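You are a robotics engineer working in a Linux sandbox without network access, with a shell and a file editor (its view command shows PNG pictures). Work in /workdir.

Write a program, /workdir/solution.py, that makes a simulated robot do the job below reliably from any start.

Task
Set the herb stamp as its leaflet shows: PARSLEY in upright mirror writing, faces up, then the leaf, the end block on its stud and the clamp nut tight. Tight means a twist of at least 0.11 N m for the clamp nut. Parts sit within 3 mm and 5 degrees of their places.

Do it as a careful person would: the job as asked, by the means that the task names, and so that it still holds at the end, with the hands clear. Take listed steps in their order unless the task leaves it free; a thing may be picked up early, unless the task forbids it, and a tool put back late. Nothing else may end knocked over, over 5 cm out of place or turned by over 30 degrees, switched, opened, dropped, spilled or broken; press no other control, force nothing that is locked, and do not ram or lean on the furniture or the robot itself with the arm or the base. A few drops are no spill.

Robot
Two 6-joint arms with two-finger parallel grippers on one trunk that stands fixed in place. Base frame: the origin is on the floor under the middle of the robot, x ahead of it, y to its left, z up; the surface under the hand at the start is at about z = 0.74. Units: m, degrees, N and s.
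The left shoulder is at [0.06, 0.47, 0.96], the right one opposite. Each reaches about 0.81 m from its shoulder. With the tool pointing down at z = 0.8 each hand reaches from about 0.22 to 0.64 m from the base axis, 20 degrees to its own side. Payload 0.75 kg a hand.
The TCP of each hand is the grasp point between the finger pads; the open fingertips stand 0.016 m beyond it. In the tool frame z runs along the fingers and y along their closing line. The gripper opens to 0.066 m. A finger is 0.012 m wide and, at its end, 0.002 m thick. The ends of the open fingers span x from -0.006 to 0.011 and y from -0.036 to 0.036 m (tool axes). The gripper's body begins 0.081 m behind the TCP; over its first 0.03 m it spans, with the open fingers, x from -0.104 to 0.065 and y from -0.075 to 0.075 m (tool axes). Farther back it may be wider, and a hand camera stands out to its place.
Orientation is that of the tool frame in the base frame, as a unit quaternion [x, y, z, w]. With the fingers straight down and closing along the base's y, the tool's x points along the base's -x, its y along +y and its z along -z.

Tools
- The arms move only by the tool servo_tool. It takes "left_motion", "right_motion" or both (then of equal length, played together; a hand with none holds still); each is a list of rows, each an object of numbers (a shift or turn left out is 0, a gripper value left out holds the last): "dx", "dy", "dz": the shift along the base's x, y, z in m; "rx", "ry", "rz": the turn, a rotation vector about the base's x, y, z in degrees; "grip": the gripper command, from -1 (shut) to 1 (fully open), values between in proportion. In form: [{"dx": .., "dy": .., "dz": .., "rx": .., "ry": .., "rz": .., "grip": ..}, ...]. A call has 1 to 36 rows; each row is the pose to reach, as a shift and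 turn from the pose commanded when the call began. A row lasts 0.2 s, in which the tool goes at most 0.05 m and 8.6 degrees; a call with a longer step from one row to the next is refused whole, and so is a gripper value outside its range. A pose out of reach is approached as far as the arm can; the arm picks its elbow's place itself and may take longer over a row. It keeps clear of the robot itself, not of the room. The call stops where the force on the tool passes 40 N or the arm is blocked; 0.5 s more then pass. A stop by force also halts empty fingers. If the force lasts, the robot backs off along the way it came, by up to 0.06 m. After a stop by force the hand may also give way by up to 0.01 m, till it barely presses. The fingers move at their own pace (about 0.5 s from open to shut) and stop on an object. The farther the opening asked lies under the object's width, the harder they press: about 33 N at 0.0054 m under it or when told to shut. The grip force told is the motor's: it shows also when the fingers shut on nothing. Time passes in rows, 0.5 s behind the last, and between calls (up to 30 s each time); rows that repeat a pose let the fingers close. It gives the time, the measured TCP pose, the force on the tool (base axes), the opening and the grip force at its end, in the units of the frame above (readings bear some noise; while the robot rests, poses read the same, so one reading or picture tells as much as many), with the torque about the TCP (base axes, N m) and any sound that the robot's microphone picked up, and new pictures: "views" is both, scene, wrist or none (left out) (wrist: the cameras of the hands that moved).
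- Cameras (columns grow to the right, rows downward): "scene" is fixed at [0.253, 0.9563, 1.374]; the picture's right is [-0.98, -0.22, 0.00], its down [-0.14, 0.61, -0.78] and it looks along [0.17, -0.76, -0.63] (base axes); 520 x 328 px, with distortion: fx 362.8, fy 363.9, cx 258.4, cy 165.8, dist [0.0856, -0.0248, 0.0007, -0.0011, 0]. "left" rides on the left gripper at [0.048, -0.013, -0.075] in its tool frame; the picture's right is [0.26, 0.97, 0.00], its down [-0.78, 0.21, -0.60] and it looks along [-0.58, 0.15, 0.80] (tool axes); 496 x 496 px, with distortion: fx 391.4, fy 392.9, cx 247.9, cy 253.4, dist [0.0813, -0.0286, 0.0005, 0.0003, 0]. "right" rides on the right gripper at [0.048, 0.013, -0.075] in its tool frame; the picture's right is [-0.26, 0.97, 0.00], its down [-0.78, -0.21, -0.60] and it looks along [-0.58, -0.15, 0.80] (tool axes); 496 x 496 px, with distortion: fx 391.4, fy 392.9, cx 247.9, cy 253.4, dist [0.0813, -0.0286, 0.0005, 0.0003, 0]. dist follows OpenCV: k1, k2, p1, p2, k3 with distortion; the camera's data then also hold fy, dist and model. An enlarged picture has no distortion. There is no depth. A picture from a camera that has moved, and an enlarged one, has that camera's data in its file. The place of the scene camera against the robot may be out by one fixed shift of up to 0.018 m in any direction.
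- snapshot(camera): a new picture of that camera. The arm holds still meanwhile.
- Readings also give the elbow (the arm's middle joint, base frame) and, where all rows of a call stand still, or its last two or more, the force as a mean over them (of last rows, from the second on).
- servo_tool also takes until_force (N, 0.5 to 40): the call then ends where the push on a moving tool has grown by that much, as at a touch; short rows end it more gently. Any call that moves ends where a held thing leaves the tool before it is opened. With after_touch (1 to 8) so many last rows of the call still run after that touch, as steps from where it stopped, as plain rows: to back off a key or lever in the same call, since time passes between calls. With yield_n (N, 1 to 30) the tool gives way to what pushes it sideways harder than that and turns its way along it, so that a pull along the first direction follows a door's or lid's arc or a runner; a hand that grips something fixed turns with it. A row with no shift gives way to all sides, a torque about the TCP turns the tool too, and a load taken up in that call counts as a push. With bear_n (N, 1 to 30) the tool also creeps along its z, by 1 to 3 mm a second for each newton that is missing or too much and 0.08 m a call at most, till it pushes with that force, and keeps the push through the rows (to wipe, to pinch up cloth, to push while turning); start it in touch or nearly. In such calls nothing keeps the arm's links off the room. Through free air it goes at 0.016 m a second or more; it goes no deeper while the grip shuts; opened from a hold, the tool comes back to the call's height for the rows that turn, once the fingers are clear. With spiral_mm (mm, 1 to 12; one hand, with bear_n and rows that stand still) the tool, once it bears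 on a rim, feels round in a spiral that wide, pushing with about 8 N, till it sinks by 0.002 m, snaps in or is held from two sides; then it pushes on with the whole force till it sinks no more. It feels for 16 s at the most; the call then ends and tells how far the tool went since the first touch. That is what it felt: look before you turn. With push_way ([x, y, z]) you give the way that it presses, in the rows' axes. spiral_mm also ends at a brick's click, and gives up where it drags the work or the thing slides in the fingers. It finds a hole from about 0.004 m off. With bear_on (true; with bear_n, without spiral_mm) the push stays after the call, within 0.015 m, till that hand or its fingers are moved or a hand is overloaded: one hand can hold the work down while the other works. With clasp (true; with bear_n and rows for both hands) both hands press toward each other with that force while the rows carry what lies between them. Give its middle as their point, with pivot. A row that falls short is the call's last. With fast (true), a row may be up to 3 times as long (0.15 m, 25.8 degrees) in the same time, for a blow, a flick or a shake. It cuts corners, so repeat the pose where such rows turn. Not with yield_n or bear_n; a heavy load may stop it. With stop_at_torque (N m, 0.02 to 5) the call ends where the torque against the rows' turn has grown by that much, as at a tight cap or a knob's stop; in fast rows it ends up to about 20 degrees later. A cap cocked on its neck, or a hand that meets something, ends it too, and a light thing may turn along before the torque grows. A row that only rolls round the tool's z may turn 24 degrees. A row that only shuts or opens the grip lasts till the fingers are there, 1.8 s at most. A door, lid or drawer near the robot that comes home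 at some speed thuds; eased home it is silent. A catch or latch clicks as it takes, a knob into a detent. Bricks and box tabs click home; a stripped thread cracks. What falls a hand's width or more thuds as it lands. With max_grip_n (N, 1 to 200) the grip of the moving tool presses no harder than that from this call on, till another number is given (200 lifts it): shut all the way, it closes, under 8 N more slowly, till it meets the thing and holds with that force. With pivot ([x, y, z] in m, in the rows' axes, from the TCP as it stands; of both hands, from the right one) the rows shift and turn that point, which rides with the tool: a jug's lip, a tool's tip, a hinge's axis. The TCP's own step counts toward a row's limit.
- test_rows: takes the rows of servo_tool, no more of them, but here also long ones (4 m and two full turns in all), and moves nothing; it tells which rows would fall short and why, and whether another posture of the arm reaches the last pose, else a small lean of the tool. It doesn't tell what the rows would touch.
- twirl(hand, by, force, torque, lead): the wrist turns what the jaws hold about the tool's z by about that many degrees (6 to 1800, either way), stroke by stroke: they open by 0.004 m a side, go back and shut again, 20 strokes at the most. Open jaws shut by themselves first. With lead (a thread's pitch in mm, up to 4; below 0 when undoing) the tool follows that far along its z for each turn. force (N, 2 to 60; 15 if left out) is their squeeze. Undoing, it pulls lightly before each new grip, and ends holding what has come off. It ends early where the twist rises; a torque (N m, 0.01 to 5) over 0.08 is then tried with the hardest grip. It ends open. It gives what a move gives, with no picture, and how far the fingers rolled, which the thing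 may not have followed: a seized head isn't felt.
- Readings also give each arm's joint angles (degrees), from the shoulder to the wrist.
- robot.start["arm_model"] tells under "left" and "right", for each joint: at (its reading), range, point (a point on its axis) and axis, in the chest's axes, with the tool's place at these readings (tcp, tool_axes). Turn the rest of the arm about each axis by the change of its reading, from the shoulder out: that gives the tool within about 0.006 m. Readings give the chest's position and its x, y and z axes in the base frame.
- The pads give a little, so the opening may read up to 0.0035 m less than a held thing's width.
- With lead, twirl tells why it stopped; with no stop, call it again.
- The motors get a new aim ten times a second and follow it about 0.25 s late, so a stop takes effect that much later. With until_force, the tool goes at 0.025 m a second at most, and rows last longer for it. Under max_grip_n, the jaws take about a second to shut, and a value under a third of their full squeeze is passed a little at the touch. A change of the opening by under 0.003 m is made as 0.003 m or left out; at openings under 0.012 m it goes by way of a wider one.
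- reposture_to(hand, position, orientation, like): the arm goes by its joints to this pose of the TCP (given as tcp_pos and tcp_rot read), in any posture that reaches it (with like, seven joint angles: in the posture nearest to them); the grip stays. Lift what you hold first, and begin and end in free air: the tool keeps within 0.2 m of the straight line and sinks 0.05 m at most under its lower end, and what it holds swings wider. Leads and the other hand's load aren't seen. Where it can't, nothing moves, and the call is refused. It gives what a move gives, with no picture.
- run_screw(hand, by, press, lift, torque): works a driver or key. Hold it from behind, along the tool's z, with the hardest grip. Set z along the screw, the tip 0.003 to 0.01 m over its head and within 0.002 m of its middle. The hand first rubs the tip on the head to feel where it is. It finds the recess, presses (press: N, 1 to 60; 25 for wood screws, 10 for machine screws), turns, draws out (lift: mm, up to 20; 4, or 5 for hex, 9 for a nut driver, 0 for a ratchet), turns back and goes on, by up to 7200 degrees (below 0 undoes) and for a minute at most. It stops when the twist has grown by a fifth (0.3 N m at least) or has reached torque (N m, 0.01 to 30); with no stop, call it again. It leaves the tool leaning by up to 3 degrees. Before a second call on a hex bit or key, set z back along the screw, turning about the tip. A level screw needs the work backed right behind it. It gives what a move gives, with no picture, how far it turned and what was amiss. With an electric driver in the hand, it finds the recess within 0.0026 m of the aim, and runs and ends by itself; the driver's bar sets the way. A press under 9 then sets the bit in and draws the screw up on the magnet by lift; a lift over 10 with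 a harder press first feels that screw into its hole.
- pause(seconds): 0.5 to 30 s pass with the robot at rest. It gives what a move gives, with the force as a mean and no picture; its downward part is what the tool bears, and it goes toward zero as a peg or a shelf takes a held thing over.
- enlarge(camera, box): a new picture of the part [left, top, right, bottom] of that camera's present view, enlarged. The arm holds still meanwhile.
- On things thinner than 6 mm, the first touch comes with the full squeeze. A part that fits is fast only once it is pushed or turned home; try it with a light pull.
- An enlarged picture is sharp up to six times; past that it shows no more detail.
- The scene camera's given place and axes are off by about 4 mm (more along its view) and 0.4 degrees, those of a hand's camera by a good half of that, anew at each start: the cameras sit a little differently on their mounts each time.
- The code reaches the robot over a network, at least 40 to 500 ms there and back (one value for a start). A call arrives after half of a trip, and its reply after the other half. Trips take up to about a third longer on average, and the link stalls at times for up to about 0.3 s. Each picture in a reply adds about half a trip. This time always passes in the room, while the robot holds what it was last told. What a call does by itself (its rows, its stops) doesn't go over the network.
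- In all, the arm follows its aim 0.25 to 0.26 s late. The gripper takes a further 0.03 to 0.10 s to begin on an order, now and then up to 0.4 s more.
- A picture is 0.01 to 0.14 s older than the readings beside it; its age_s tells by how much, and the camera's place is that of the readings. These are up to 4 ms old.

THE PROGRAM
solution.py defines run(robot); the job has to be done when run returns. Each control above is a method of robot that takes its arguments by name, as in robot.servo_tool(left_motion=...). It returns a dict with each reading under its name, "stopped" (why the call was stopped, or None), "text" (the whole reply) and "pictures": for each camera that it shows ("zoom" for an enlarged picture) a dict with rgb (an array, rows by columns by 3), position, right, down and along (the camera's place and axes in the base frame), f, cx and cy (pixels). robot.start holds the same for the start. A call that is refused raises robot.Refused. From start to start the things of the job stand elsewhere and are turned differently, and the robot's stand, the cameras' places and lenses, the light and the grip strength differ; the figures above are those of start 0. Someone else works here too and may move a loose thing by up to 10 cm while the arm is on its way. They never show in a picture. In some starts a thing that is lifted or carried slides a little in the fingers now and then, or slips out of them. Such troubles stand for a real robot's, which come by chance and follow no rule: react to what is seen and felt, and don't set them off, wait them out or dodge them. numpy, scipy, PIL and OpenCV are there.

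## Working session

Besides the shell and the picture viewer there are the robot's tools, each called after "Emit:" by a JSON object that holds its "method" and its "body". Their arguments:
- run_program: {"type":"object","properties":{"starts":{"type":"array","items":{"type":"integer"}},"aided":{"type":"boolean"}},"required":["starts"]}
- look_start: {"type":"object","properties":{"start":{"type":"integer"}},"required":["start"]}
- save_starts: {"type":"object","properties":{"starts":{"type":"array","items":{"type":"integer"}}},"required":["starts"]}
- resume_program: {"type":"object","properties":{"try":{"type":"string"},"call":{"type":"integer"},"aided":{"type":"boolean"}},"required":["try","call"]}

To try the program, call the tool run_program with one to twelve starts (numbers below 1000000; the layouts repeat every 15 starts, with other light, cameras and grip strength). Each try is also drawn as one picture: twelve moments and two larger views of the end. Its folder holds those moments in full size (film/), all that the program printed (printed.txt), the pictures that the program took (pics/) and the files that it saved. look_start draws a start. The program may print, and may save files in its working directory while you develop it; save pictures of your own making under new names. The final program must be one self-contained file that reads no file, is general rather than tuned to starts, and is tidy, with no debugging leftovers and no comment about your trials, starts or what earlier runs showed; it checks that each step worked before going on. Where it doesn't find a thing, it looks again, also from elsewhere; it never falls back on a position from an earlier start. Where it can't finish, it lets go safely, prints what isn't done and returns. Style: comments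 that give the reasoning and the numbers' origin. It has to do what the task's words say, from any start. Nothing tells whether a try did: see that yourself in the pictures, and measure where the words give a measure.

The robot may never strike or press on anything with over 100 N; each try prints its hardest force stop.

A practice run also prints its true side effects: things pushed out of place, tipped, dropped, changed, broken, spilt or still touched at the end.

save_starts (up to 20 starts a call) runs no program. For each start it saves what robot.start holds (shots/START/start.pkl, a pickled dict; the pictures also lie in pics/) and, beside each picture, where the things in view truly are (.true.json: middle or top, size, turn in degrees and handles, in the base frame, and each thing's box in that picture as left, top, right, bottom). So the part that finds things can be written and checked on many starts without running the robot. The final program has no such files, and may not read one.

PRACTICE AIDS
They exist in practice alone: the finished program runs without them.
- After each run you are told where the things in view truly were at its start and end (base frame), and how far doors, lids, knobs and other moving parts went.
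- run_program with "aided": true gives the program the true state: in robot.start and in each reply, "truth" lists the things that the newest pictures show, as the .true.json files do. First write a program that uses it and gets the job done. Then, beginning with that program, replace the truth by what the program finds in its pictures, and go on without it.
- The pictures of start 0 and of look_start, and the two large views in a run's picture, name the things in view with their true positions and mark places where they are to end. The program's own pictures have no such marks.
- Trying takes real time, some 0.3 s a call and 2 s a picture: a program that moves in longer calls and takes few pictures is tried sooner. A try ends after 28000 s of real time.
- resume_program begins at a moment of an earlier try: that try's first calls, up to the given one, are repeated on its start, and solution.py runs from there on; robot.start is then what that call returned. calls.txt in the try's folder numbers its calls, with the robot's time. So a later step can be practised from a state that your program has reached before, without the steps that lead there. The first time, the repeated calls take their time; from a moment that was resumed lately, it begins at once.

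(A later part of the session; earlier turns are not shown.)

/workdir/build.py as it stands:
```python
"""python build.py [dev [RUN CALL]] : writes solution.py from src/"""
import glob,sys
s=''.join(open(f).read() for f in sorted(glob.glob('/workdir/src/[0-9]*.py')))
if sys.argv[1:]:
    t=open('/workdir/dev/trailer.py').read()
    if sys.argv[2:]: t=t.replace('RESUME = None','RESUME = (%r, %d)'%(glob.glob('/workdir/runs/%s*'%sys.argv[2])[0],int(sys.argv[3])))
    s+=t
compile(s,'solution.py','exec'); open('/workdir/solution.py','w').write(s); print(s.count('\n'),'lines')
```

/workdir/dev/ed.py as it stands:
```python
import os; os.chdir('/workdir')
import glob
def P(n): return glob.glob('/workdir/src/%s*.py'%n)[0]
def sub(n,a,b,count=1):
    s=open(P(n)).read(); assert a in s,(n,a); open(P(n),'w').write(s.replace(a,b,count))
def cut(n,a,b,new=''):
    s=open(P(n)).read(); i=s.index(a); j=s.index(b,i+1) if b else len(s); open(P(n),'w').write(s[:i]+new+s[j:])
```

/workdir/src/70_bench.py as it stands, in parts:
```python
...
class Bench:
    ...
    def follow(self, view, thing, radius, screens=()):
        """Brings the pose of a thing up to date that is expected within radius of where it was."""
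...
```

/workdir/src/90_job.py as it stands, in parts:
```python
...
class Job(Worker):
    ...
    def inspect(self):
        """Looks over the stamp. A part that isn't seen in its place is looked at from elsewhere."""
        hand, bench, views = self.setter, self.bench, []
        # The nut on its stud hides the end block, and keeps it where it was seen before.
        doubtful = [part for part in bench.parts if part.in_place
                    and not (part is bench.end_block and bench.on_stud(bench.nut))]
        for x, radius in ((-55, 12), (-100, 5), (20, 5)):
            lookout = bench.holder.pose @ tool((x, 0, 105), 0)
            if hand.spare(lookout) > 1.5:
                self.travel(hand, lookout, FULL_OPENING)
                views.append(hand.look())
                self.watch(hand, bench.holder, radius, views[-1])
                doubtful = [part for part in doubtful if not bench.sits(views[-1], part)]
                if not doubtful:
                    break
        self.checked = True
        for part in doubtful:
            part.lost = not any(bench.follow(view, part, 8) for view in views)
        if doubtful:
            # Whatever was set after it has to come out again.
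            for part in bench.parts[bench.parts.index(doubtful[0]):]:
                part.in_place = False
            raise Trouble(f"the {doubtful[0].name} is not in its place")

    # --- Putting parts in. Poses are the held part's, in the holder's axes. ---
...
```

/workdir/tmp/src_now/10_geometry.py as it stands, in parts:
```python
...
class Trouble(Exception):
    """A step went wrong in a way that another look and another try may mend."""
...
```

```bash
cd /workdir && cat src/50_arm* src/60_hand* src/65_cal*
```

```text
# ---------------------------------------------------------------------------------------------
# The arms
# ---------------------------------------------------------------------------------------------

DOWN = np.diag([-1.0, 1.0, -1.0])
# Link lengths and joint ranges from robot.start["arm_model"]. The joints are: base, shoulder,
# elbow, forearm roll, wrist pitch and tool roll, the three rolls signed alike for both arms.
ELBOW, FOREARM, HAND = np.array([59.55, 0.0, 300.0]), 300.0, 199.8
UPPER_ARM = np.linalg.norm(ELBOW)
STRAIGHT = turn(EY * 90)
JOINT_LOW = np.array([-172, -100, 22, -110, 6, -172])
JOINT_HIGH = np.array([172, 71, 170, 110, 124, 172])
FULL_OPENING = 66.0
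# A joint comes to rest short of its command by sag + friction when it has gone up, and by
# sag - friction when it has gone down. As measured in free moves of both arms, in degrees:
# the sag for each metre of lever that the hand's weight has about the joint, the friction
# without load, and what a metre of lever adds to it.
SAG = np.array([0.0, -2.5, -1.8, -5.8, -2.4, 0.0])
FRICTION = np.array([0.27, -0.11, 0.38, 0.08, 0.09, 0.26])
LOADED_FRICTION = np.array([0.0, 1.72, 0.0, 0.0, 0.0, 0.0])


def tool(position, yaw, lean=(0, 0, 0)):
    """Fingers down with the camera looking toward yaw, then leant by that rotation vector."""
    return frame(turn(lean) @ turn(EZ * yaw) @ DOWN, position)


def backed(T, distance):
    return T @ shift(z=-distance)


def yaw_of(T):
    upright = turn(swing(T[:3, 2], -EZ)) @ T[:3, :3]
    return heading(-upright[:, 0])


class Arm:
    """One arm. It moves by its joints, as each has its own dead band to be made up for."""

    def __init__(self, robot, side):
        self.robot, self.side = robot, side
        model = robot.start["arm_model"][side]
        self.shoulder = 1000 * (np.array(robot.start["chest position"]) + model["point"][1])
        self.signs = np.array([model["axis"][0][2], 1, 1, model["axis"][0][2], 1, model["axis"][0][2]])
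        # What has to be added to the joints' readings to give their true angles.
        self.offsets = np.zeros(6)
        self.read(robot.start)
        self.forget_command()

    def forward(self, q):
        R = turn(EZ * q[0]) @ turn(EY * q[1])
        p = self.shoulder + R @ ELBOW
        R = R @ turn(EY * (q[2] - 90))
        p = p + R[:, 0] * FOREARM
        R = R @ turn(EX * q[3]) @ turn(EY * q[4]) @ turn(EX * q[5])
        return frame(R @ STRAIGHT, p + R[:, 0] * HAND)

    def backward(self, T):
        """The joint angles for that pose, or None beyond the arm's length."""
        wrist = T[:3, 3] - HAND * T[:3, 2] - self.shoulder
        out, far = np.hypot(*wrist[:2]), np.linalg.norm(wrist)
        if not 50 < far < UPPER_ARM + FOREARM:
            return None
        rise = np.arctan2(wrist[2], out) + np.arccos(
            (UPPER_ARM ** 2 + far ** 2 - FOREARM ** 2) / (2 * UPPER_ARM * far))
        shoulder = np.degrees(np.arctan2(ELBOW[2], ELBOW[0]) - rise)
        pitch = heading((out - UPPER_ARM * np.cos(rise), UPPER_ARM * np.sin(rise) - wrist[2]))
        hand = (turn(EZ * heading(wrist)) @ turn(EY * pitch)).T @ T[:3, :3] @ STRAIGHT.T
        return np.array([heading(wrist), shoulder, pitch + 90 - shoulder,
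                         heading((-hand[2, 0], hand[1, 0])),
                         heading((hand[0, 0], np.hypot(hand[0, 1], hand[0, 2]))),
                         heading((hand[0, 2], hand[0, 1]))])

    def spare(self, T):
        """How many degrees the tightest joint has left at that pose; below 0 out of reach."""
        q = self.backward(T)
        if q is None:
            return -99.0
        return float(np.minimum(q - self.offsets - JOINT_LOW, JOINT_HIGH - q + self.offsets).min())

    def lags(self, q):
        """Each joint's sag and friction in that posture."""
        drops = [backed(self.forward(q + step), HAND / 2)[2, 3] for step in (0, *0.01 * np.eye(6))]
        lever = (drops[0] - drops[1:]) / np.radians(0.01) / 1000
        return SAG * lever, FRICTION + LOADED_FRICTION * np.abs(lever)

    def bearing(self, point):
        return heading(point[:2] - self.shoulder[:2])

    def read(self, reply):
        """The angles read to 0.1 degree only; the TCP's place, read to 0.1 mm, refines them."""
        q = np.delete(reply[self.side + "_joint angles"], 2) * self.signs
        here = self.forward(q)[:3, 3]
        slope = np.stack([self.forward(q + 0.01 * e)[:3, 3] - here for e in np.eye(6)], 1) * 100
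        miss = 1000 * np.array(reply[self.side + "_tcp_pos"]) - here
        self.joints = q + slope.T @ np.linalg.solve(slope @ slope.T + 9 * np.eye(3), miss)
        self.pose = self.forward(self.joints + self.offsets)
        self.opening = 1000 * reply[self.side + "_gripper_width"]
        self.twist = reply[self.side + "_torque"][2]
        self.reply = reply

    def call(self, control, **arguments):
        try:
            self.read(control(**arguments))
        except self.robot.Refused as refusal:
            raise Trouble(str(refusal)) from refusal

    def forget_command(self):
        """The robot has set its command itself: after a stop, to where the arm is."""
        self.command, self.aim, self.sure = self.forward(self.joints), self.pose, False

    def renew_command(self):
        """Rows go on from the last command, but this call takes a pose in the base frame.
        It needs free air."""
        T = self.forward(self.joints + self.lags(self.joints)[0])
        self.call(self.robot.reposture_to, hand=self.side, position=(T[:3, 3] / 1000).tolist(),
                  orientation=Rotation.from_matrix(T[:3, :3]).as_quat().tolist(),
                  like=list(self.reply[self.side + "_joint angles"]))
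        self.command, self.aim, self.sure = T, self.pose, True

    def route(self, start, end, pace):
        """Poses about pace apart. They swing round the shoulder, so they stay within reach."""
        ends = []
        for T in (start, end):
            out = T[:3, 3] - self.shoulder
            back = turn(-EZ * heading(out))
            roll = self.backward(T)[5]
            ends.append(np.r_[heading(out), np.hypot(*out[:2]), T[2, 3],
                              wrap(yaw_of(T) - heading(out) + roll) - roll,
                              back @ swing(-EZ, T[:3, 2])])
        change = ends[1] - ends[0]
        length = np.linalg.norm([np.radians(change[0]) * max(e[1] for e in ends), *change[1:3]])
        angle = abs(change[0] + change[3]) + np.linalg.norm(change[4:]) + 0.5 * abs(change[0])
        count = int(max(length / pace, angle / min(7.0, pace), 1) + 0.999)
        # The last step is split, as the soft arm overshoots when it is stopped abruptly.
        for k in [*range(1, count), *([count - 0.4, count - 0.1] if length > 12 else []), count]:
            bearing, out, z, yaw, *lean = ends[0] + change * k / count
            about = turn(EZ * bearing)
            place = self.shoulder * (1, 1, 0) + about @ (out, 0, z)
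            yield tool(place, bearing + yaw, about @ lean)

    def passable(self, *poses):
        """Whether the route through the poses stays within reach and needs no wrist flip."""
        if min(self.spare(T) for T in poses) < -4:
            return False
        route = [poses[0]] + [T for a, b in zip(poses, poses[1:]) for T in self.route(a, b, 40)]
        if min(self.spare(T) for T in route[1:]) < min(0.5, self.spare(poses[0])):
            return False
        return np.abs(np.diff([self.backward(T) for T in route], axis=0)).max() < 35

    def move(self, *targets, pace=30.0, opening=None, touching=False, **options):
        """Goes through the targets. While touching, it goes on from its last aim, which may lie
        inside what it touches."""
        start = self.aim if touching else self.pose
        last, way, commands = self.backward(start), np.zeros(6), []
        for target in targets:
            for T in self.route(start, target, pace):
                q = self.backward(T)
                way = np.where(np.abs(q - last) > 0.04, np.sign(q - last), way)
                last = np.where(np.abs(q - last) > 0.04, q, last)
                sag, friction = self.lags(q - self.offsets)
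                resting = q - self.offsets + sag
                commands.append(resting + way * friction)
            start = target
        pushed = commands[-1]
        # Taking the push off again stops the joints from creeping on.
        commands += [pushed] * 2 + [pushed if touching else resting]
        self.aim = start
        stopped = self.send([self.forward(c) for c in commands], opening, **options)
        # A miss of over a centimetre is no dead band: the robot may have changed its command.
        self.sure &= touching or np.linalg.norm(self.pose[:3, 3] - start[:3, 3]) < 10
        return stopped

    def send(self, poses, opening=None, views="none", **options):
        """Commands the poses, a row each, and returns why the robot stopped, if it did."""
        steps, last = [], self.command
        for T in poses:
            # A row may go 50 mm and 8.6 degrees at most.
            spin = rotvec_of(T[:3, :3] @ last[:3, :3].T)
            count = int(max(np.linalg.norm(T[:3, 3] - last[:3, 3]) / 48, np.linalg.norm(spin) / 8.3)) + 1
            steps += [frame(turn(spin * k / count) @ last[:3, :3],
                            last[:3, 3] + (T[:3, 3] - last[:3, 3]) * k / count)
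                      for k in range(1, count + 1)]
            last = T
        while steps:
            # Twenty rows keep a call's whole turn below 180 degrees.
            part, steps = steps[:20], steps[20:]
            rows = [dict(zip(("dx", "dy", "dz", "rx", "ry", "rz"), map(float, np.r_[
                (T[:3, 3] - self.command[:3, 3]) / 1000, rotvec_of(T[:3, :3] @ self.command[:3, :3].T)])))
                for T in part]
            if opening is not None:
                rows[0]["grip"] = 2 * opening / FULL_OPENING - 1
            self.call(self.robot.servo_tool, **{self.side + "_motion": rows},
                      views="none" if steps else views, **options)
            self.command = part[-1]
            if self.reply["stopped"]:
                self.forget_command()
                return self.reply["stopped"]
        return None

    def roll(self, to, sink=0.0, **options):
        """Turns the last joint alone to that angle; the others stay where their friction holds them."""
        angle = to - self.backward(self.command)[5]
        shares = np.linspace(0, 1, int(abs(angle) / 8) + 2)[1:]
        stopped = self.send([self.command @ frame(turn(EZ * angle * share), EZ * sink * share)
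                             for share in (*shares, 1, 1)], **options)
        self.aim = self.pose
        return stopped

    def grip(self, opening, **options):
        self.send([self.command] * 3, opening, **options)


# ---------------------------------------------------------------------------------------------
# The hand and its camera
# ---------------------------------------------------------------------------------------------

# A finger's outline in the tool's axes, measured in the hand's pictures, y from its inner face:
# the corners of its tip, and the directions of the two edges that run back from there.
TIP_NEAR, TIP_FAR = np.array([9.1, 0.1, 16.5]), np.array([-0.7, 0.0, 16.2])
TIP_OUTER = TIP_NEAR + (0, 1.6, 0)
BACK_NEAR, BACK_FAR = np.array([0.21, 0.40, -1.0]), np.array([-0.35, 0.10, -1.0])
# The underside of a carried thing clears the blocks on the board and in the holder (38 mm), even
# if it has slid by 5 mm and the outstretched arm is 8 mm lower than it is reckoned to be.
LIFT = 60.0
CARRY = TABLE + LIFT
# At this height the hand passes over everything on the table, and sees a good part of it.
HIGH = TABLE + 240
# From this far back along the tool, a thing shows whole between the open fingers.
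HOVER = 55.0


def on_both_fingers(points, opening):
    return [(np.asarray(points, float) + (0, opening / 2, 0)) * (1, side, 1) for side in (1, -1)]


class OpenFingers:
    step, crease_trust = 1.0, 1.0

    def edges(self, eye, step):
        one = np.vstack([line_edge(TIP_NEAR - EX, TIP_FAR + EX, -EY, RIM, 0.7),
                         line_edge(TIP_OUTER + 3 * BACK_NEAR, TIP_OUTER + 18 * BACK_NEAR, EX, RIM, 1),
                         line_edge(TIP_FAR + 2 * BACK_FAR, TIP_FAR + 30 * BACK_FAR, -EY, RIM, 2)])
        one[:, 1] += FULL_OPENING / 2
        return np.vstack([one, one * (1, -1, 1, 1, -1, 1, 1, -1, 1, 1)])


class Hand(Arm):
    """An arm with its camera."""

    def __init__(self, robot, side):
        super().__init__(robot, side)
        camera = robot.start["pictures"][side]
        axes = np.array([camera["right"], camera["down"], camera["along"]]).T
        self.mount = inverse(self.pose) @ frame(Rotation.from_matrix(axes).as_matrix(),
                                                1000 * np.array(camera["position"]))
        self.f, self.centre, self.size = camera["f"], (camera["cx"], camera["cy"]), camera["rgb"].shape[1::-1]
        lens = [np.array([[self.f, 0, camera["cx"]], [0, fy, camera["cy"]], [0, 0, 1]])
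                for fy in (camera.get("fy", self.f), self.f)]
        self.straighten = cv2.initUndistortRectifyMap(
            lens[0], np.array(camera.get("dist", np.zeros(5))), None, lens[1], self.size, cv2.CV_32FC1)
        self.inside = cv2.erode(cv2.remap(np.ones(self.size[::-1], np.float32), *self.straighten,
                                          cv2.INTER_NEAREST), disc(2), borderValue=0)
        self.gains = np.ones(3, np.float32)
        # The thing in the fingers, its pose in the tool's axes, and the grasp that it was taken in.
        self.held, self.hold, self.grasp = None, None, None
        # By how much the pads give, and how often the hand has been stopped on its way.
        self.give, self.bumps = 1.0, 0

    @property
    def empty(self):
        """Whether the shut fingers hold nothing: the thinnest part is 12 mm thick."""
        return self.opening < 8

    def shut(self):
        self.grip(0)

    def go(self, *targets, **options):
        if not self.passable(self.pose, *targets):
            raise Trouble("a pose is out of reach")
        if stopped := self.move(*targets, **options):
            self.bumps += not self.empty
            raise Trouble(stopped)

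    def close_in(self, target, tolerance):
        """Corrects the pose a few times, till it is within the tolerances along the tool's axes."""
        nudge = np.zeros(3)
        for tries in range(6):
            miss = inverse(self.pose) @ target
            excess = (np.abs(miss[:3, 3]) - tolerance).max()
            if excess < 0 and angle_between(miss[:3, 2], EZ) < 1.5:
                return
            # The joints' friction alone leaves a few millimetres, and less with each try.
            if excess > 9 - 1.3 * tries and tries > 1:
                raise Trouble("something is in the hand's way")
            if tries < 5:
                self.go(shift(*nudge) @ target)
                nudge = np.clip(nudge + 0.5 * (target - self.pose)[:3, 3], -1.5, 1.5)

    def back_off(self, opening):
        """Opens and draws back along the fingers or, where the arm is too short for that, upward."""
        self.grip(opening)
        inward = 0.4 * HOVER * unit(self.shoulder - self.pose[:3, 3])
        ways = [(backed(self.pose, 20), backed(self.pose, HOVER)),
                (shift(z=20) @ self.pose, shift(z=HOVER) @ self.pose),
                (shift(*inward + HOVER * EZ) @ self.pose,)]
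        self.go(*next((way for way in ways if self.passable(self.pose, *way)), ways[0]), pace=15)

    def raised(self, T):
        """The pose, lifted till a held thing or the empty fingertips pass over all that lies about."""
        outline = apply(self.hold, self.held.corners) if self.held else [TIP_NEAR, TIP_FAR]
        return shift(z=max(CARRY - apply(T, outline)[:, 2].min(), 0)) @ T

    def tucked(self, T):
        """The pose high up and close in, in line with T, from which the arm gets anywhere."""
        bearing, roll = self.bearing(T[:3, 3]), np.clip(self.backward(T)[5], -160, 160)
        return tool(self.shoulder * (1, 1, 0) + turn(EZ * bearing) @ (360, 0, HIGH), bearing - roll)

    def travel(self, target, opening=None):
        """Goes to the target from free air. It stays low only between two low poses, which lie
        among the job's flat parts: the clay extruder beside them is tall."""
        if self.spare(target) < 0.5:
            raise Trouble("a pose is out of reach")
        for _ in range(2):
            if not self.sure:
                self.renew_command()
            high = [int(T[2, 3] > HIGH - 40) for T in (self.pose, target)]
            start, end = self.raised(self.pose), self.raised(target)
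            tucked = [self.tucked(self.pose), self.tucked(target)]
            ways = [[start, end]] * (high[0] == high[1] and not self.bumps) + [
                [start, *tucked[high[0]:2 - high[1]], end], [start, *tucked, end], tucked]
            ways = [[T for T in way if min(np.linalg.norm(T - U) for U in (self.pose, target)) > 3] + [target]
                    for way in ways]
            way = next((way for way in ways if self.passable(self.pose, *way)), None)
            if way is None:
                raise Trouble("there is no way to a pose")
            self.go(*way, opening=opening)
            if self.sure:
                return

    def clear_of_fingers(self, opening, margin=2):
        """Which pixels show the room."""
        hidden, lens = np.zeros(self.size[::-1], np.uint8), View(None, self.f, self.centre, self.mount, None)
        outline = [TIP_NEAR, TIP_FAR, TIP_OUTER, TIP_OUTER + 75 * BACK_NEAR, TIP_FAR + 75 * BACK_FAR,
                   TIP_FAR + 75 * BACK_FAR + (20, 25, 0)]
        for finger in on_both_fingers(outline, opening):
            cv2.fillConvexPoly(hidden, cv2.convexHull(np.round(lens.project(finger)).astype(np.int32)), 1)
        return self.inside * (1 - cv2.dilate(hidden, disc(margin)))

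    def shoot(self):
        """A picture without distortion, with the joints' readings and the opening at the time."""
        self.send([self.command], views="wrist")
        rgb = self.reply["pictures"][self.side]["rgb"].astype(np.float32)
        return np.clip(cv2.remap(rgb, *self.straighten, cv2.INTER_CUBIC), 0, 255), self.joints, self.opening

    def develop(self, shot):
        rgb, joints, opening = shot
        view = View(rgb * self.gains, self.f, self.centre,
                    self.forward(joints + self.offsets) @ self.mount, self.clear_of_fingers(opening))
        view.hand, view.joints = self, joints
        return view

    def look(self):
        return self.develop(self.shoot())

    def calibrate_camera(self, shots):
        """Takes the white balance from the grey table and the camera's seat from the open fingers.

        In the mean of several pictures the room blurs away and the fingers stay sharp."""
        mean = np.mean([shot[0] for shot in shots], axis=0)
        table = np.median(mean[:self.size[1] // 2][self.clear_of_fingers(FULL_OPENING, 20)[:self.size[1] // 2] > 0], axis=0)
        self.gains = (table.mean() / table).astype(np.float32)
        view, fingers = View(mean, self.f, self.centre, self.mount, self.inside), OpenFingers()
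        light = blur(np.log(mean.mean(2) + 10), 2.0)

        def contrast(pose):
            _, uv, normal = edges_in_picture(view, pose, edges)
            return np.tanh(2 * (sample(light, uv + 3 * normal) - sample(light, uv - 3 * normal))).sum()

        # The seat differs by a few millimetres from the one that is told.
        edges, span = fingers.edges(None, None), np.arange(-9, 9.1, 1.0)
        tries = (frame(None, self.mount[:3, :3] @ d) for d in itertools.product(span, span, span[::3]))
        fit = fit_shape(view, fingers, max(tries, key=contrast), (5, 5, 5, 0.2, 0.2, 0.2), reach=6.0)
        self.mount = inverse(fit.pose) @ self.mount
        return fit.support > 0.5


class Calibration:
    """Finds what the joints' readings are off by, from blocks that were seen from several places.

    A block that has not moved must come out at one place, at its known height, in every view."""
    # The task gives 2 to 6 degrees for the hand; most of that is in the wrist's soft joints.
    spread = np.array([1.2, 1.0, 1.0, 3.0, 3.0, 1.5])

    def __init__(self, hands):
        self.hands, self.sightings, self.places = hands, [], {}

    def add(self, view, fit, landmark):
        top = apply(fit.pose, EZ * Block.body)
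        self.sightings.append((view.hand, view.joints, apply(inverse(view.pose), top), landmark))

    def solve(self):
        landmarks = list(dict.fromkeys(sighting[3] for sighting in self.sightings))
        size = 12 + 3 * len(landmarks)
        for width in (30.0, 10.0, 4.0, 3.0, 3.0):
            places, slopes, sharpness = [], [], []
            for hand, joints, seen, _ in self.sightings:
                q = joints + hand.offsets
                camera = hand.forward(q) @ hand.mount
                places.append(apply(camera, seen))
                slopes.append(np.stack([apply(hand.forward(q + 0.01 * e) @ hand.mount, seen) - places[-1]
                                        for e in np.eye(6)], 1) * 100)
                # A block's direction is known far better than its distance.
                way, far = unit(places[-1] - camera[:3, 3]), np.linalg.norm(seen)
                along = np.outer(way, way)
                sharpness.append((np.eye(3) - along) / (0.6 + 0.002 * far) + along / (0.6 + 0.02 * far))
            middles = {mark: np.median([p for p, s in zip(places, self.sightings) if s[3] == mark], axis=0)
                       for mark in landmarks} if width == 30.0 else middles
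            normal, pull = np.zeros((size, size)), np.zeros(size)

            def count(rows, miss):
                weight = 1 / (1 + miss @ miss / width ** 2)
                normal[...] += weight * rows.T @ rows
                pull[...] -= weight * rows.T @ miss

            for (hand, _, _, mark), place, slope, sharp in zip(self.sightings, places, slopes, sharpness):
                rows, h, m = np.zeros((3, size)), 6 * self.hands.index(hand), 12 + 3 * landmarks.index(mark)
                rows[:, h:h + 6], rows[:, m:m + 3] = slope, -np.eye(3)
                count(sharp @ rows, sharp @ (place - middles[mark]))
            for k, mark in enumerate(landmarks):
                level, doubt = mark.level
                count(np.eye(size)[None, 14 + 3 * k] / doubt, (middles[mark][2:] - level - Block.body) / doubt)
            prior = np.r_[1 / self.spread ** 2, 1 / self.spread ** 2, np.full(size - 12, 1e-6)]
            pull[:12] -= prior[:12] * np.r_[self.hands[0].offsets, self.hands[1].offsets]
            covariance = np.linalg.inv(normal + np.diag(prior))
            step = covariance @ pull
            for k, hand in enumerate(self.hands):
                hand.offsets = hand.offsets + step[6 * k:6 * k + 6]
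                hand.offset_doubt = covariance[6 * k:6 * k + 6, 6 * k:6 * k + 6]
            middles = {mark: middles[mark] + step[12 + 3 * k:15 + 3 * k] for k, mark in enumerate(landmarks)}
        self.places = middles
```

```bash
cd /workdir/dev && cat > _e.py <<'EOF'
from ed import *
sub('90','''        self.checked = True
        for part in doubtful:
            part.lost = not any(bench.follow(view, part, 8) for view in views)
        if doubtful:
            # Whatever was set after it has to come out again.
            for part in bench.parts[bench.parts.index(doubtful[0]):]:
                part.in_place = False
            raise Trouble(f"the {doubtful[0].name} is not in its place")
''','''        self.checked = True
        if doubtful:
            # Whatever was set after it has to come out again.
            for part in bench.parts[bench.parts.index(doubtful[0]):]:
                part.in_place = False
            for part in doubtful:
                part.lost = not any(bench.follow(view, part, 8) for view in views)
            raise Trouble(f"the {doubtful[0].name} is not in its place")
''')
EOF
python _e.py && cd .. && python build.py dev && rm -rf snap/src_032 && cp -r src snap/src_032 && sed -n 275,315p <(cat src/70_bench* src/80_plan*) && cat dev/sm.sh
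```

```text
2254 lines

    def note_thumb_nut(self, pose):
        self.thumb_nuts.append(Thing(THUMB_NUT))
        self.thumb_nuts[-1].seen_at(Fit(THUMB_NUT, shift(*pose[:2, 3], TABLE)))


# ---------------------------------------------------------------------------------------------
# Planning: how to take a thing, and where to bring it. Costs are rough, in millimetres of way.
# ---------------------------------------------------------------------------------------------

# With the fingers straight down, an arm works well between these distances from its shoulder.
NEAR, FAR = 280.0, 560.0
# By test_rows, the robot keeps the gripper's middle (120 mm behind the TCP) this far ahead of its
# stand. Things are best not put down within 25 mm of that.
STAND = 240.0
FRONT = STAND + 25
# The middle of the table in front of the robot, and a radius that takes in all that it can reach.
MIDDLE, WHOLE = np.array([520.0, 100.0, TABLE]), 650.0
# The point between the pads that goes over a thing's middle. It lies toward the pads' far edge,
# so that they don't stand out beyond a block, on the side where its neighbour will be.
PAD = np.array([0.5, 0.0, 10.0])
# The gripper's underside, from the task and the scene camera: its rail and its motor housing,
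# and the camera, whose middle is 13 mm to one side.
BODY = np.array([*itertools.product((-30, 30), range(-75, 76, 15), (-81,)),
                 *itertools.product(range(-112, -59, 13), (-25, -12, 0, 12, 25), (-88,))], float)
CAMERA = np.array([*itertools.product((32, 48, 65), (-13, 0, 13), (-76, -90))], float)
FINGER = np.array([tip + length * back for length in (0, 8, 16, 28, 45, 70)
                   for tip, back in ((TIP_FAR, BACK_FAR * (1, 4, 1)), (TIP_OUTER, BACK_NEAR))])


def leaning(position, yaw, lean):
    """The tool leant about its closing line; above 0 the fingers point where the camera looks."""
    return tool(position, yaw, turn(EZ * yaw) @ (0, -lean, 0))


def beyond_reach(hand, xy, margin=0.0):
    """How far the points lie outside the ring in which the hand works well."""
    out = np.linalg.norm(xy - hand.shoulder[:2], axis=-1)
    return (np.maximum(out - FAR + margin, 0) + np.maximum(NEAR + margin - out, 0)
            + np.maximum(FRONT + margin - xy[..., 0], 0))

#!/bin/bash
# sm.sh RUNPREFIX : one line per step
for d in /workdir/runs/$1*; do echo "== $(basename $d)"; grep -E "^ *[0-9]+ +(PRINT|STOP|HOOK)|^ *[0-9]+ (set_part|ferry|bring_holder|tighten_again)|^ *[0-9]+  ferry" $d/trace.txt | sed -E 's/ grasp.*//; s/ +/ /g; s/ PRINT//; s/ set_part/ +/; s/Trouble: (the )?/!/; s/ \([0-9]+\)$//' | cut -c1-${2:-60} | tr '\n' ';' | sed 's/; /;/g' | cut -c1-${3:-1500}; echo; done
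```

Emit:
{"method": "run_program", "body": {"starts": [143,147], "aided": true}}

```text
start 143: the program ran to its end; ended at 985 s after 393 calls; force stops 0; side effects: none; picture: runs/032_start143/film.png
truly, at the start (base frame, m): stamp holder middle [0.327, -0.01, 0.758], turned 83.0 degrees; letter e block middle [0.47, 0.503, 0.755], turned 5.0 degrees; letter s block middle [0.47, 0.116, 0.755], turned -27.0 degrees; letter a block middle [0.531, 0.476, 0.755], turned -34.0 degrees; letter p block middle [0.56, 0.181, 0.755], turned -139.0 degrees; leaf block middle [0.712, 0.416, 0.755], turned 39.0 degrees; letter y block middle [0.506, 0.198, 0.755], turned 45.0 degrees; letter r block middle [0.309, 0.264, 0.755], turned -154.0 degrees; letter l block middle [0.38, 0.167, 0.755], turned 44.0 degrees; end block middle [0.495, -0.077, 0.748], turned -115.0 degrees; clamp nut middle [0.437, 0.023, 0.746], turned -15.0 degrees; letter f block middle [0.487, 0.413, 0.763], turned -90.0 degrees; letter t block middle [0.539, 0.329, 0.763], turned -90.0 degrees; thumb nut middle [0.444, -0.22, 0.747], turned -90.0 degrees; letter board middle [0.539, 0.35, 0.746], turned -90.0 degrees; thumb nut middle [0.514, -0.21, 0.747], turned -90.0 degrees
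truly, at the end (base frame, m): stamp holder middle [0.31, 0.08, 0.758], turned 82.0 degrees; letter e block middle [0.31, 0.079, 0.763], turned 82.0 degrees; letter s block middle [0.315, 0.113, 0.763], turned 82.0 degrees; letter a block middle [0.32, 0.147, 0.763], turned 82.0 degrees; letter p block middle [0.322, 0.164, 0.763], turned 82.0 degrees; leaf block middle [0.305, 0.046, 0.763], turned 82.0 degrees; letter y block middle [0.308, 0.063, 0.763], turned 82.0 degrees; letter r block middle [0.317, 0.13, 0.763], turned 82.0 degrees; letter l block middle [0.313, 0.096, 0.763], turned 82.0 degrees; end block middle [0.3, 0.01, 0.756], turned 81.0 degrees; clamp nut middle [0.299, -0.002, 0.77], turned -98.0 degrees; clover die middle [0.459, -0.59, 0.747], turned -90.0 degrees; ribbon die middle [0.449, -0.51, 0.747], turned -90.0 degrees; square die middle [0.464, -0.67, 0.747], turned -90.0 degrees; piston middle [0.541, -0.555, 0.753], turned -90.0 degrees; letter f block middle [0.487, 0.413, 0.763], turned -90.0 degrees
The stamp is set and the clamp nut is tight.
calls 394 sim 984 real 390 cpu 73

start 147: the program ran to its end; ended at 1271 s after 477 calls; force stops 0; side effects: none; picture: runs/032_start147/film.png
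truly, at the start (base frame, m): stamp holder middle [0.545, -0.031, 0.758], turned -92.0 degrees; letter e block middle [0.662, 0.234, 0.755], turned 157.0 degrees; letter s block middle [0.454, 0.025, 0.755], turned 63.0 degrees; letter a block middle [0.455, -0.022, 0.755], turned -20.0 degrees; letter p block middle [0.341, 0.15, 0.755], turned -166.0 degrees; leaf block middle [0.323, 0.034, 0.755], turned 169.0 degrees; letter y block middle [0.606, 0.086, 0.755], turned 65.0 degrees; letter r block middle [0.509, 0.433, 0.755], turned -37.0 degrees; letter l block middle [0.546, 0.135, 0.755], turned -133.0 degrees; end block middle [0.325, -0.056, 0.748], turned 37.0 degrees; clamp nut middle [0.485, 0.109, 0.746], turned -81.0 degrees; letter f block middle [0.487, 0.313, 0.763], turned -90.0 degrees; letter t block middle [0.539, 0.229, 0.763], turned -90.0 degrees; thumb nut middle [0.444, -0.32, 0.747], turned -90.0 degrees; letter board middle [0.539, 0.25, 0.746], turned -90.0 degrees; thumb nut middle [0.514, -0.31, 0.747], turned -90.0 degrees
truly, at the end (base frame, m): stamp holder middle [0.495, -0.187, 0.758], turned -56.0 degrees; letter e block middle [0.495, -0.187, 0.763], turned -56.0 degrees; letter s block middle [0.514, -0.214, 0.763], turned -56.0 degrees; letter a block middle [0.533, -0.243, 0.763], turned -56.0 degrees; letter p block middle [0.543, -0.257, 0.763], turned -56.0 degrees; leaf block middle [0.476, -0.158, 0.763], turned -56.0 degrees; letter y block middle [0.485, -0.172, 0.763], turned -56.0 degrees; letter r block middle [0.524, -0.229, 0.763], turned -56.0 degrees; letter l block middle [0.504, -0.201, 0.763], turned -56.0 degrees; end block middle [0.455, -0.128, 0.756], turned -56.0 degrees; clamp nut middle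 [0.449, -0.119, 0.77], turned -152.0 degrees; ribbon die middle [0.449, -0.61, 0.747], turned -90.0 degrees; clover die middle [0.459, -0.69, 0.747], turned -90.0 degrees; bridge bar middle [0.439, -0.455, 0.746], turned -87.0 degrees; square die middle [0.464, -0.77, 0.747], turned -90.0 degrees; piston middle [0.541, -0.655, 0.753], turned -90.0 degrees
The stamp is set and the clamp nut is tight.
calls 478 sim 1270 real 489 cpu 96
```

```bash
cd /workdir && ls runs/032_start143 && bash dev/sm.sh 032 && head -c 600 runs/032_start143/printed.txt && tail -3 runs/032_start143/calls.txt
```

```text
calls.txt
film
film.png
fits
log.pkl
pics
printed.txt
solution.py
trace.txt
== 032_start143
 37 bring_holder;53 + P;79 + A;100 + R;122 + S;144 + L;163 + E;188 + Y;210 ferry leaf;225 + leaf;244 ferry end block;259 + end block;281 + clamp nut;359 STOP stopped in row 13 (left hand): the torque grew by ;383 The clamp nut took a twist of 0.19 N m;390 The stamp is set and the clamp nut is tight.;393 calls 394 sim 984 real 390 cpu 73;

== 032_start147
 42 bring_holder;58 ferry P;73 + P;98 ferry A;111 + A;129 ferry R;145 + R;167 ferry S;180 + S;199 ferry L;214 + L;238 ferry E;254 + E;279 ferry Y;294 + Y;317 + leaf;343 + end block;363 ferry clamp nut;378 + clamp nut;466 STOP stopped in row 6 (right hand): the torque grew by ;469 The clamp nut took a twist of 0.24 N m;474 The stamp is set and the clamp nut is tight.;477 calls 478 sim 1270 real 489 cpu 96;

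The stamp is set and the clamp nut is tight.
calls 394 sim 984 real 390 cpu 73
391 980.5 s servo_tool
392 984.3 s servo_tool
393 984.5 s snapshot
```

View /workdir/runs/032_start147/film.png

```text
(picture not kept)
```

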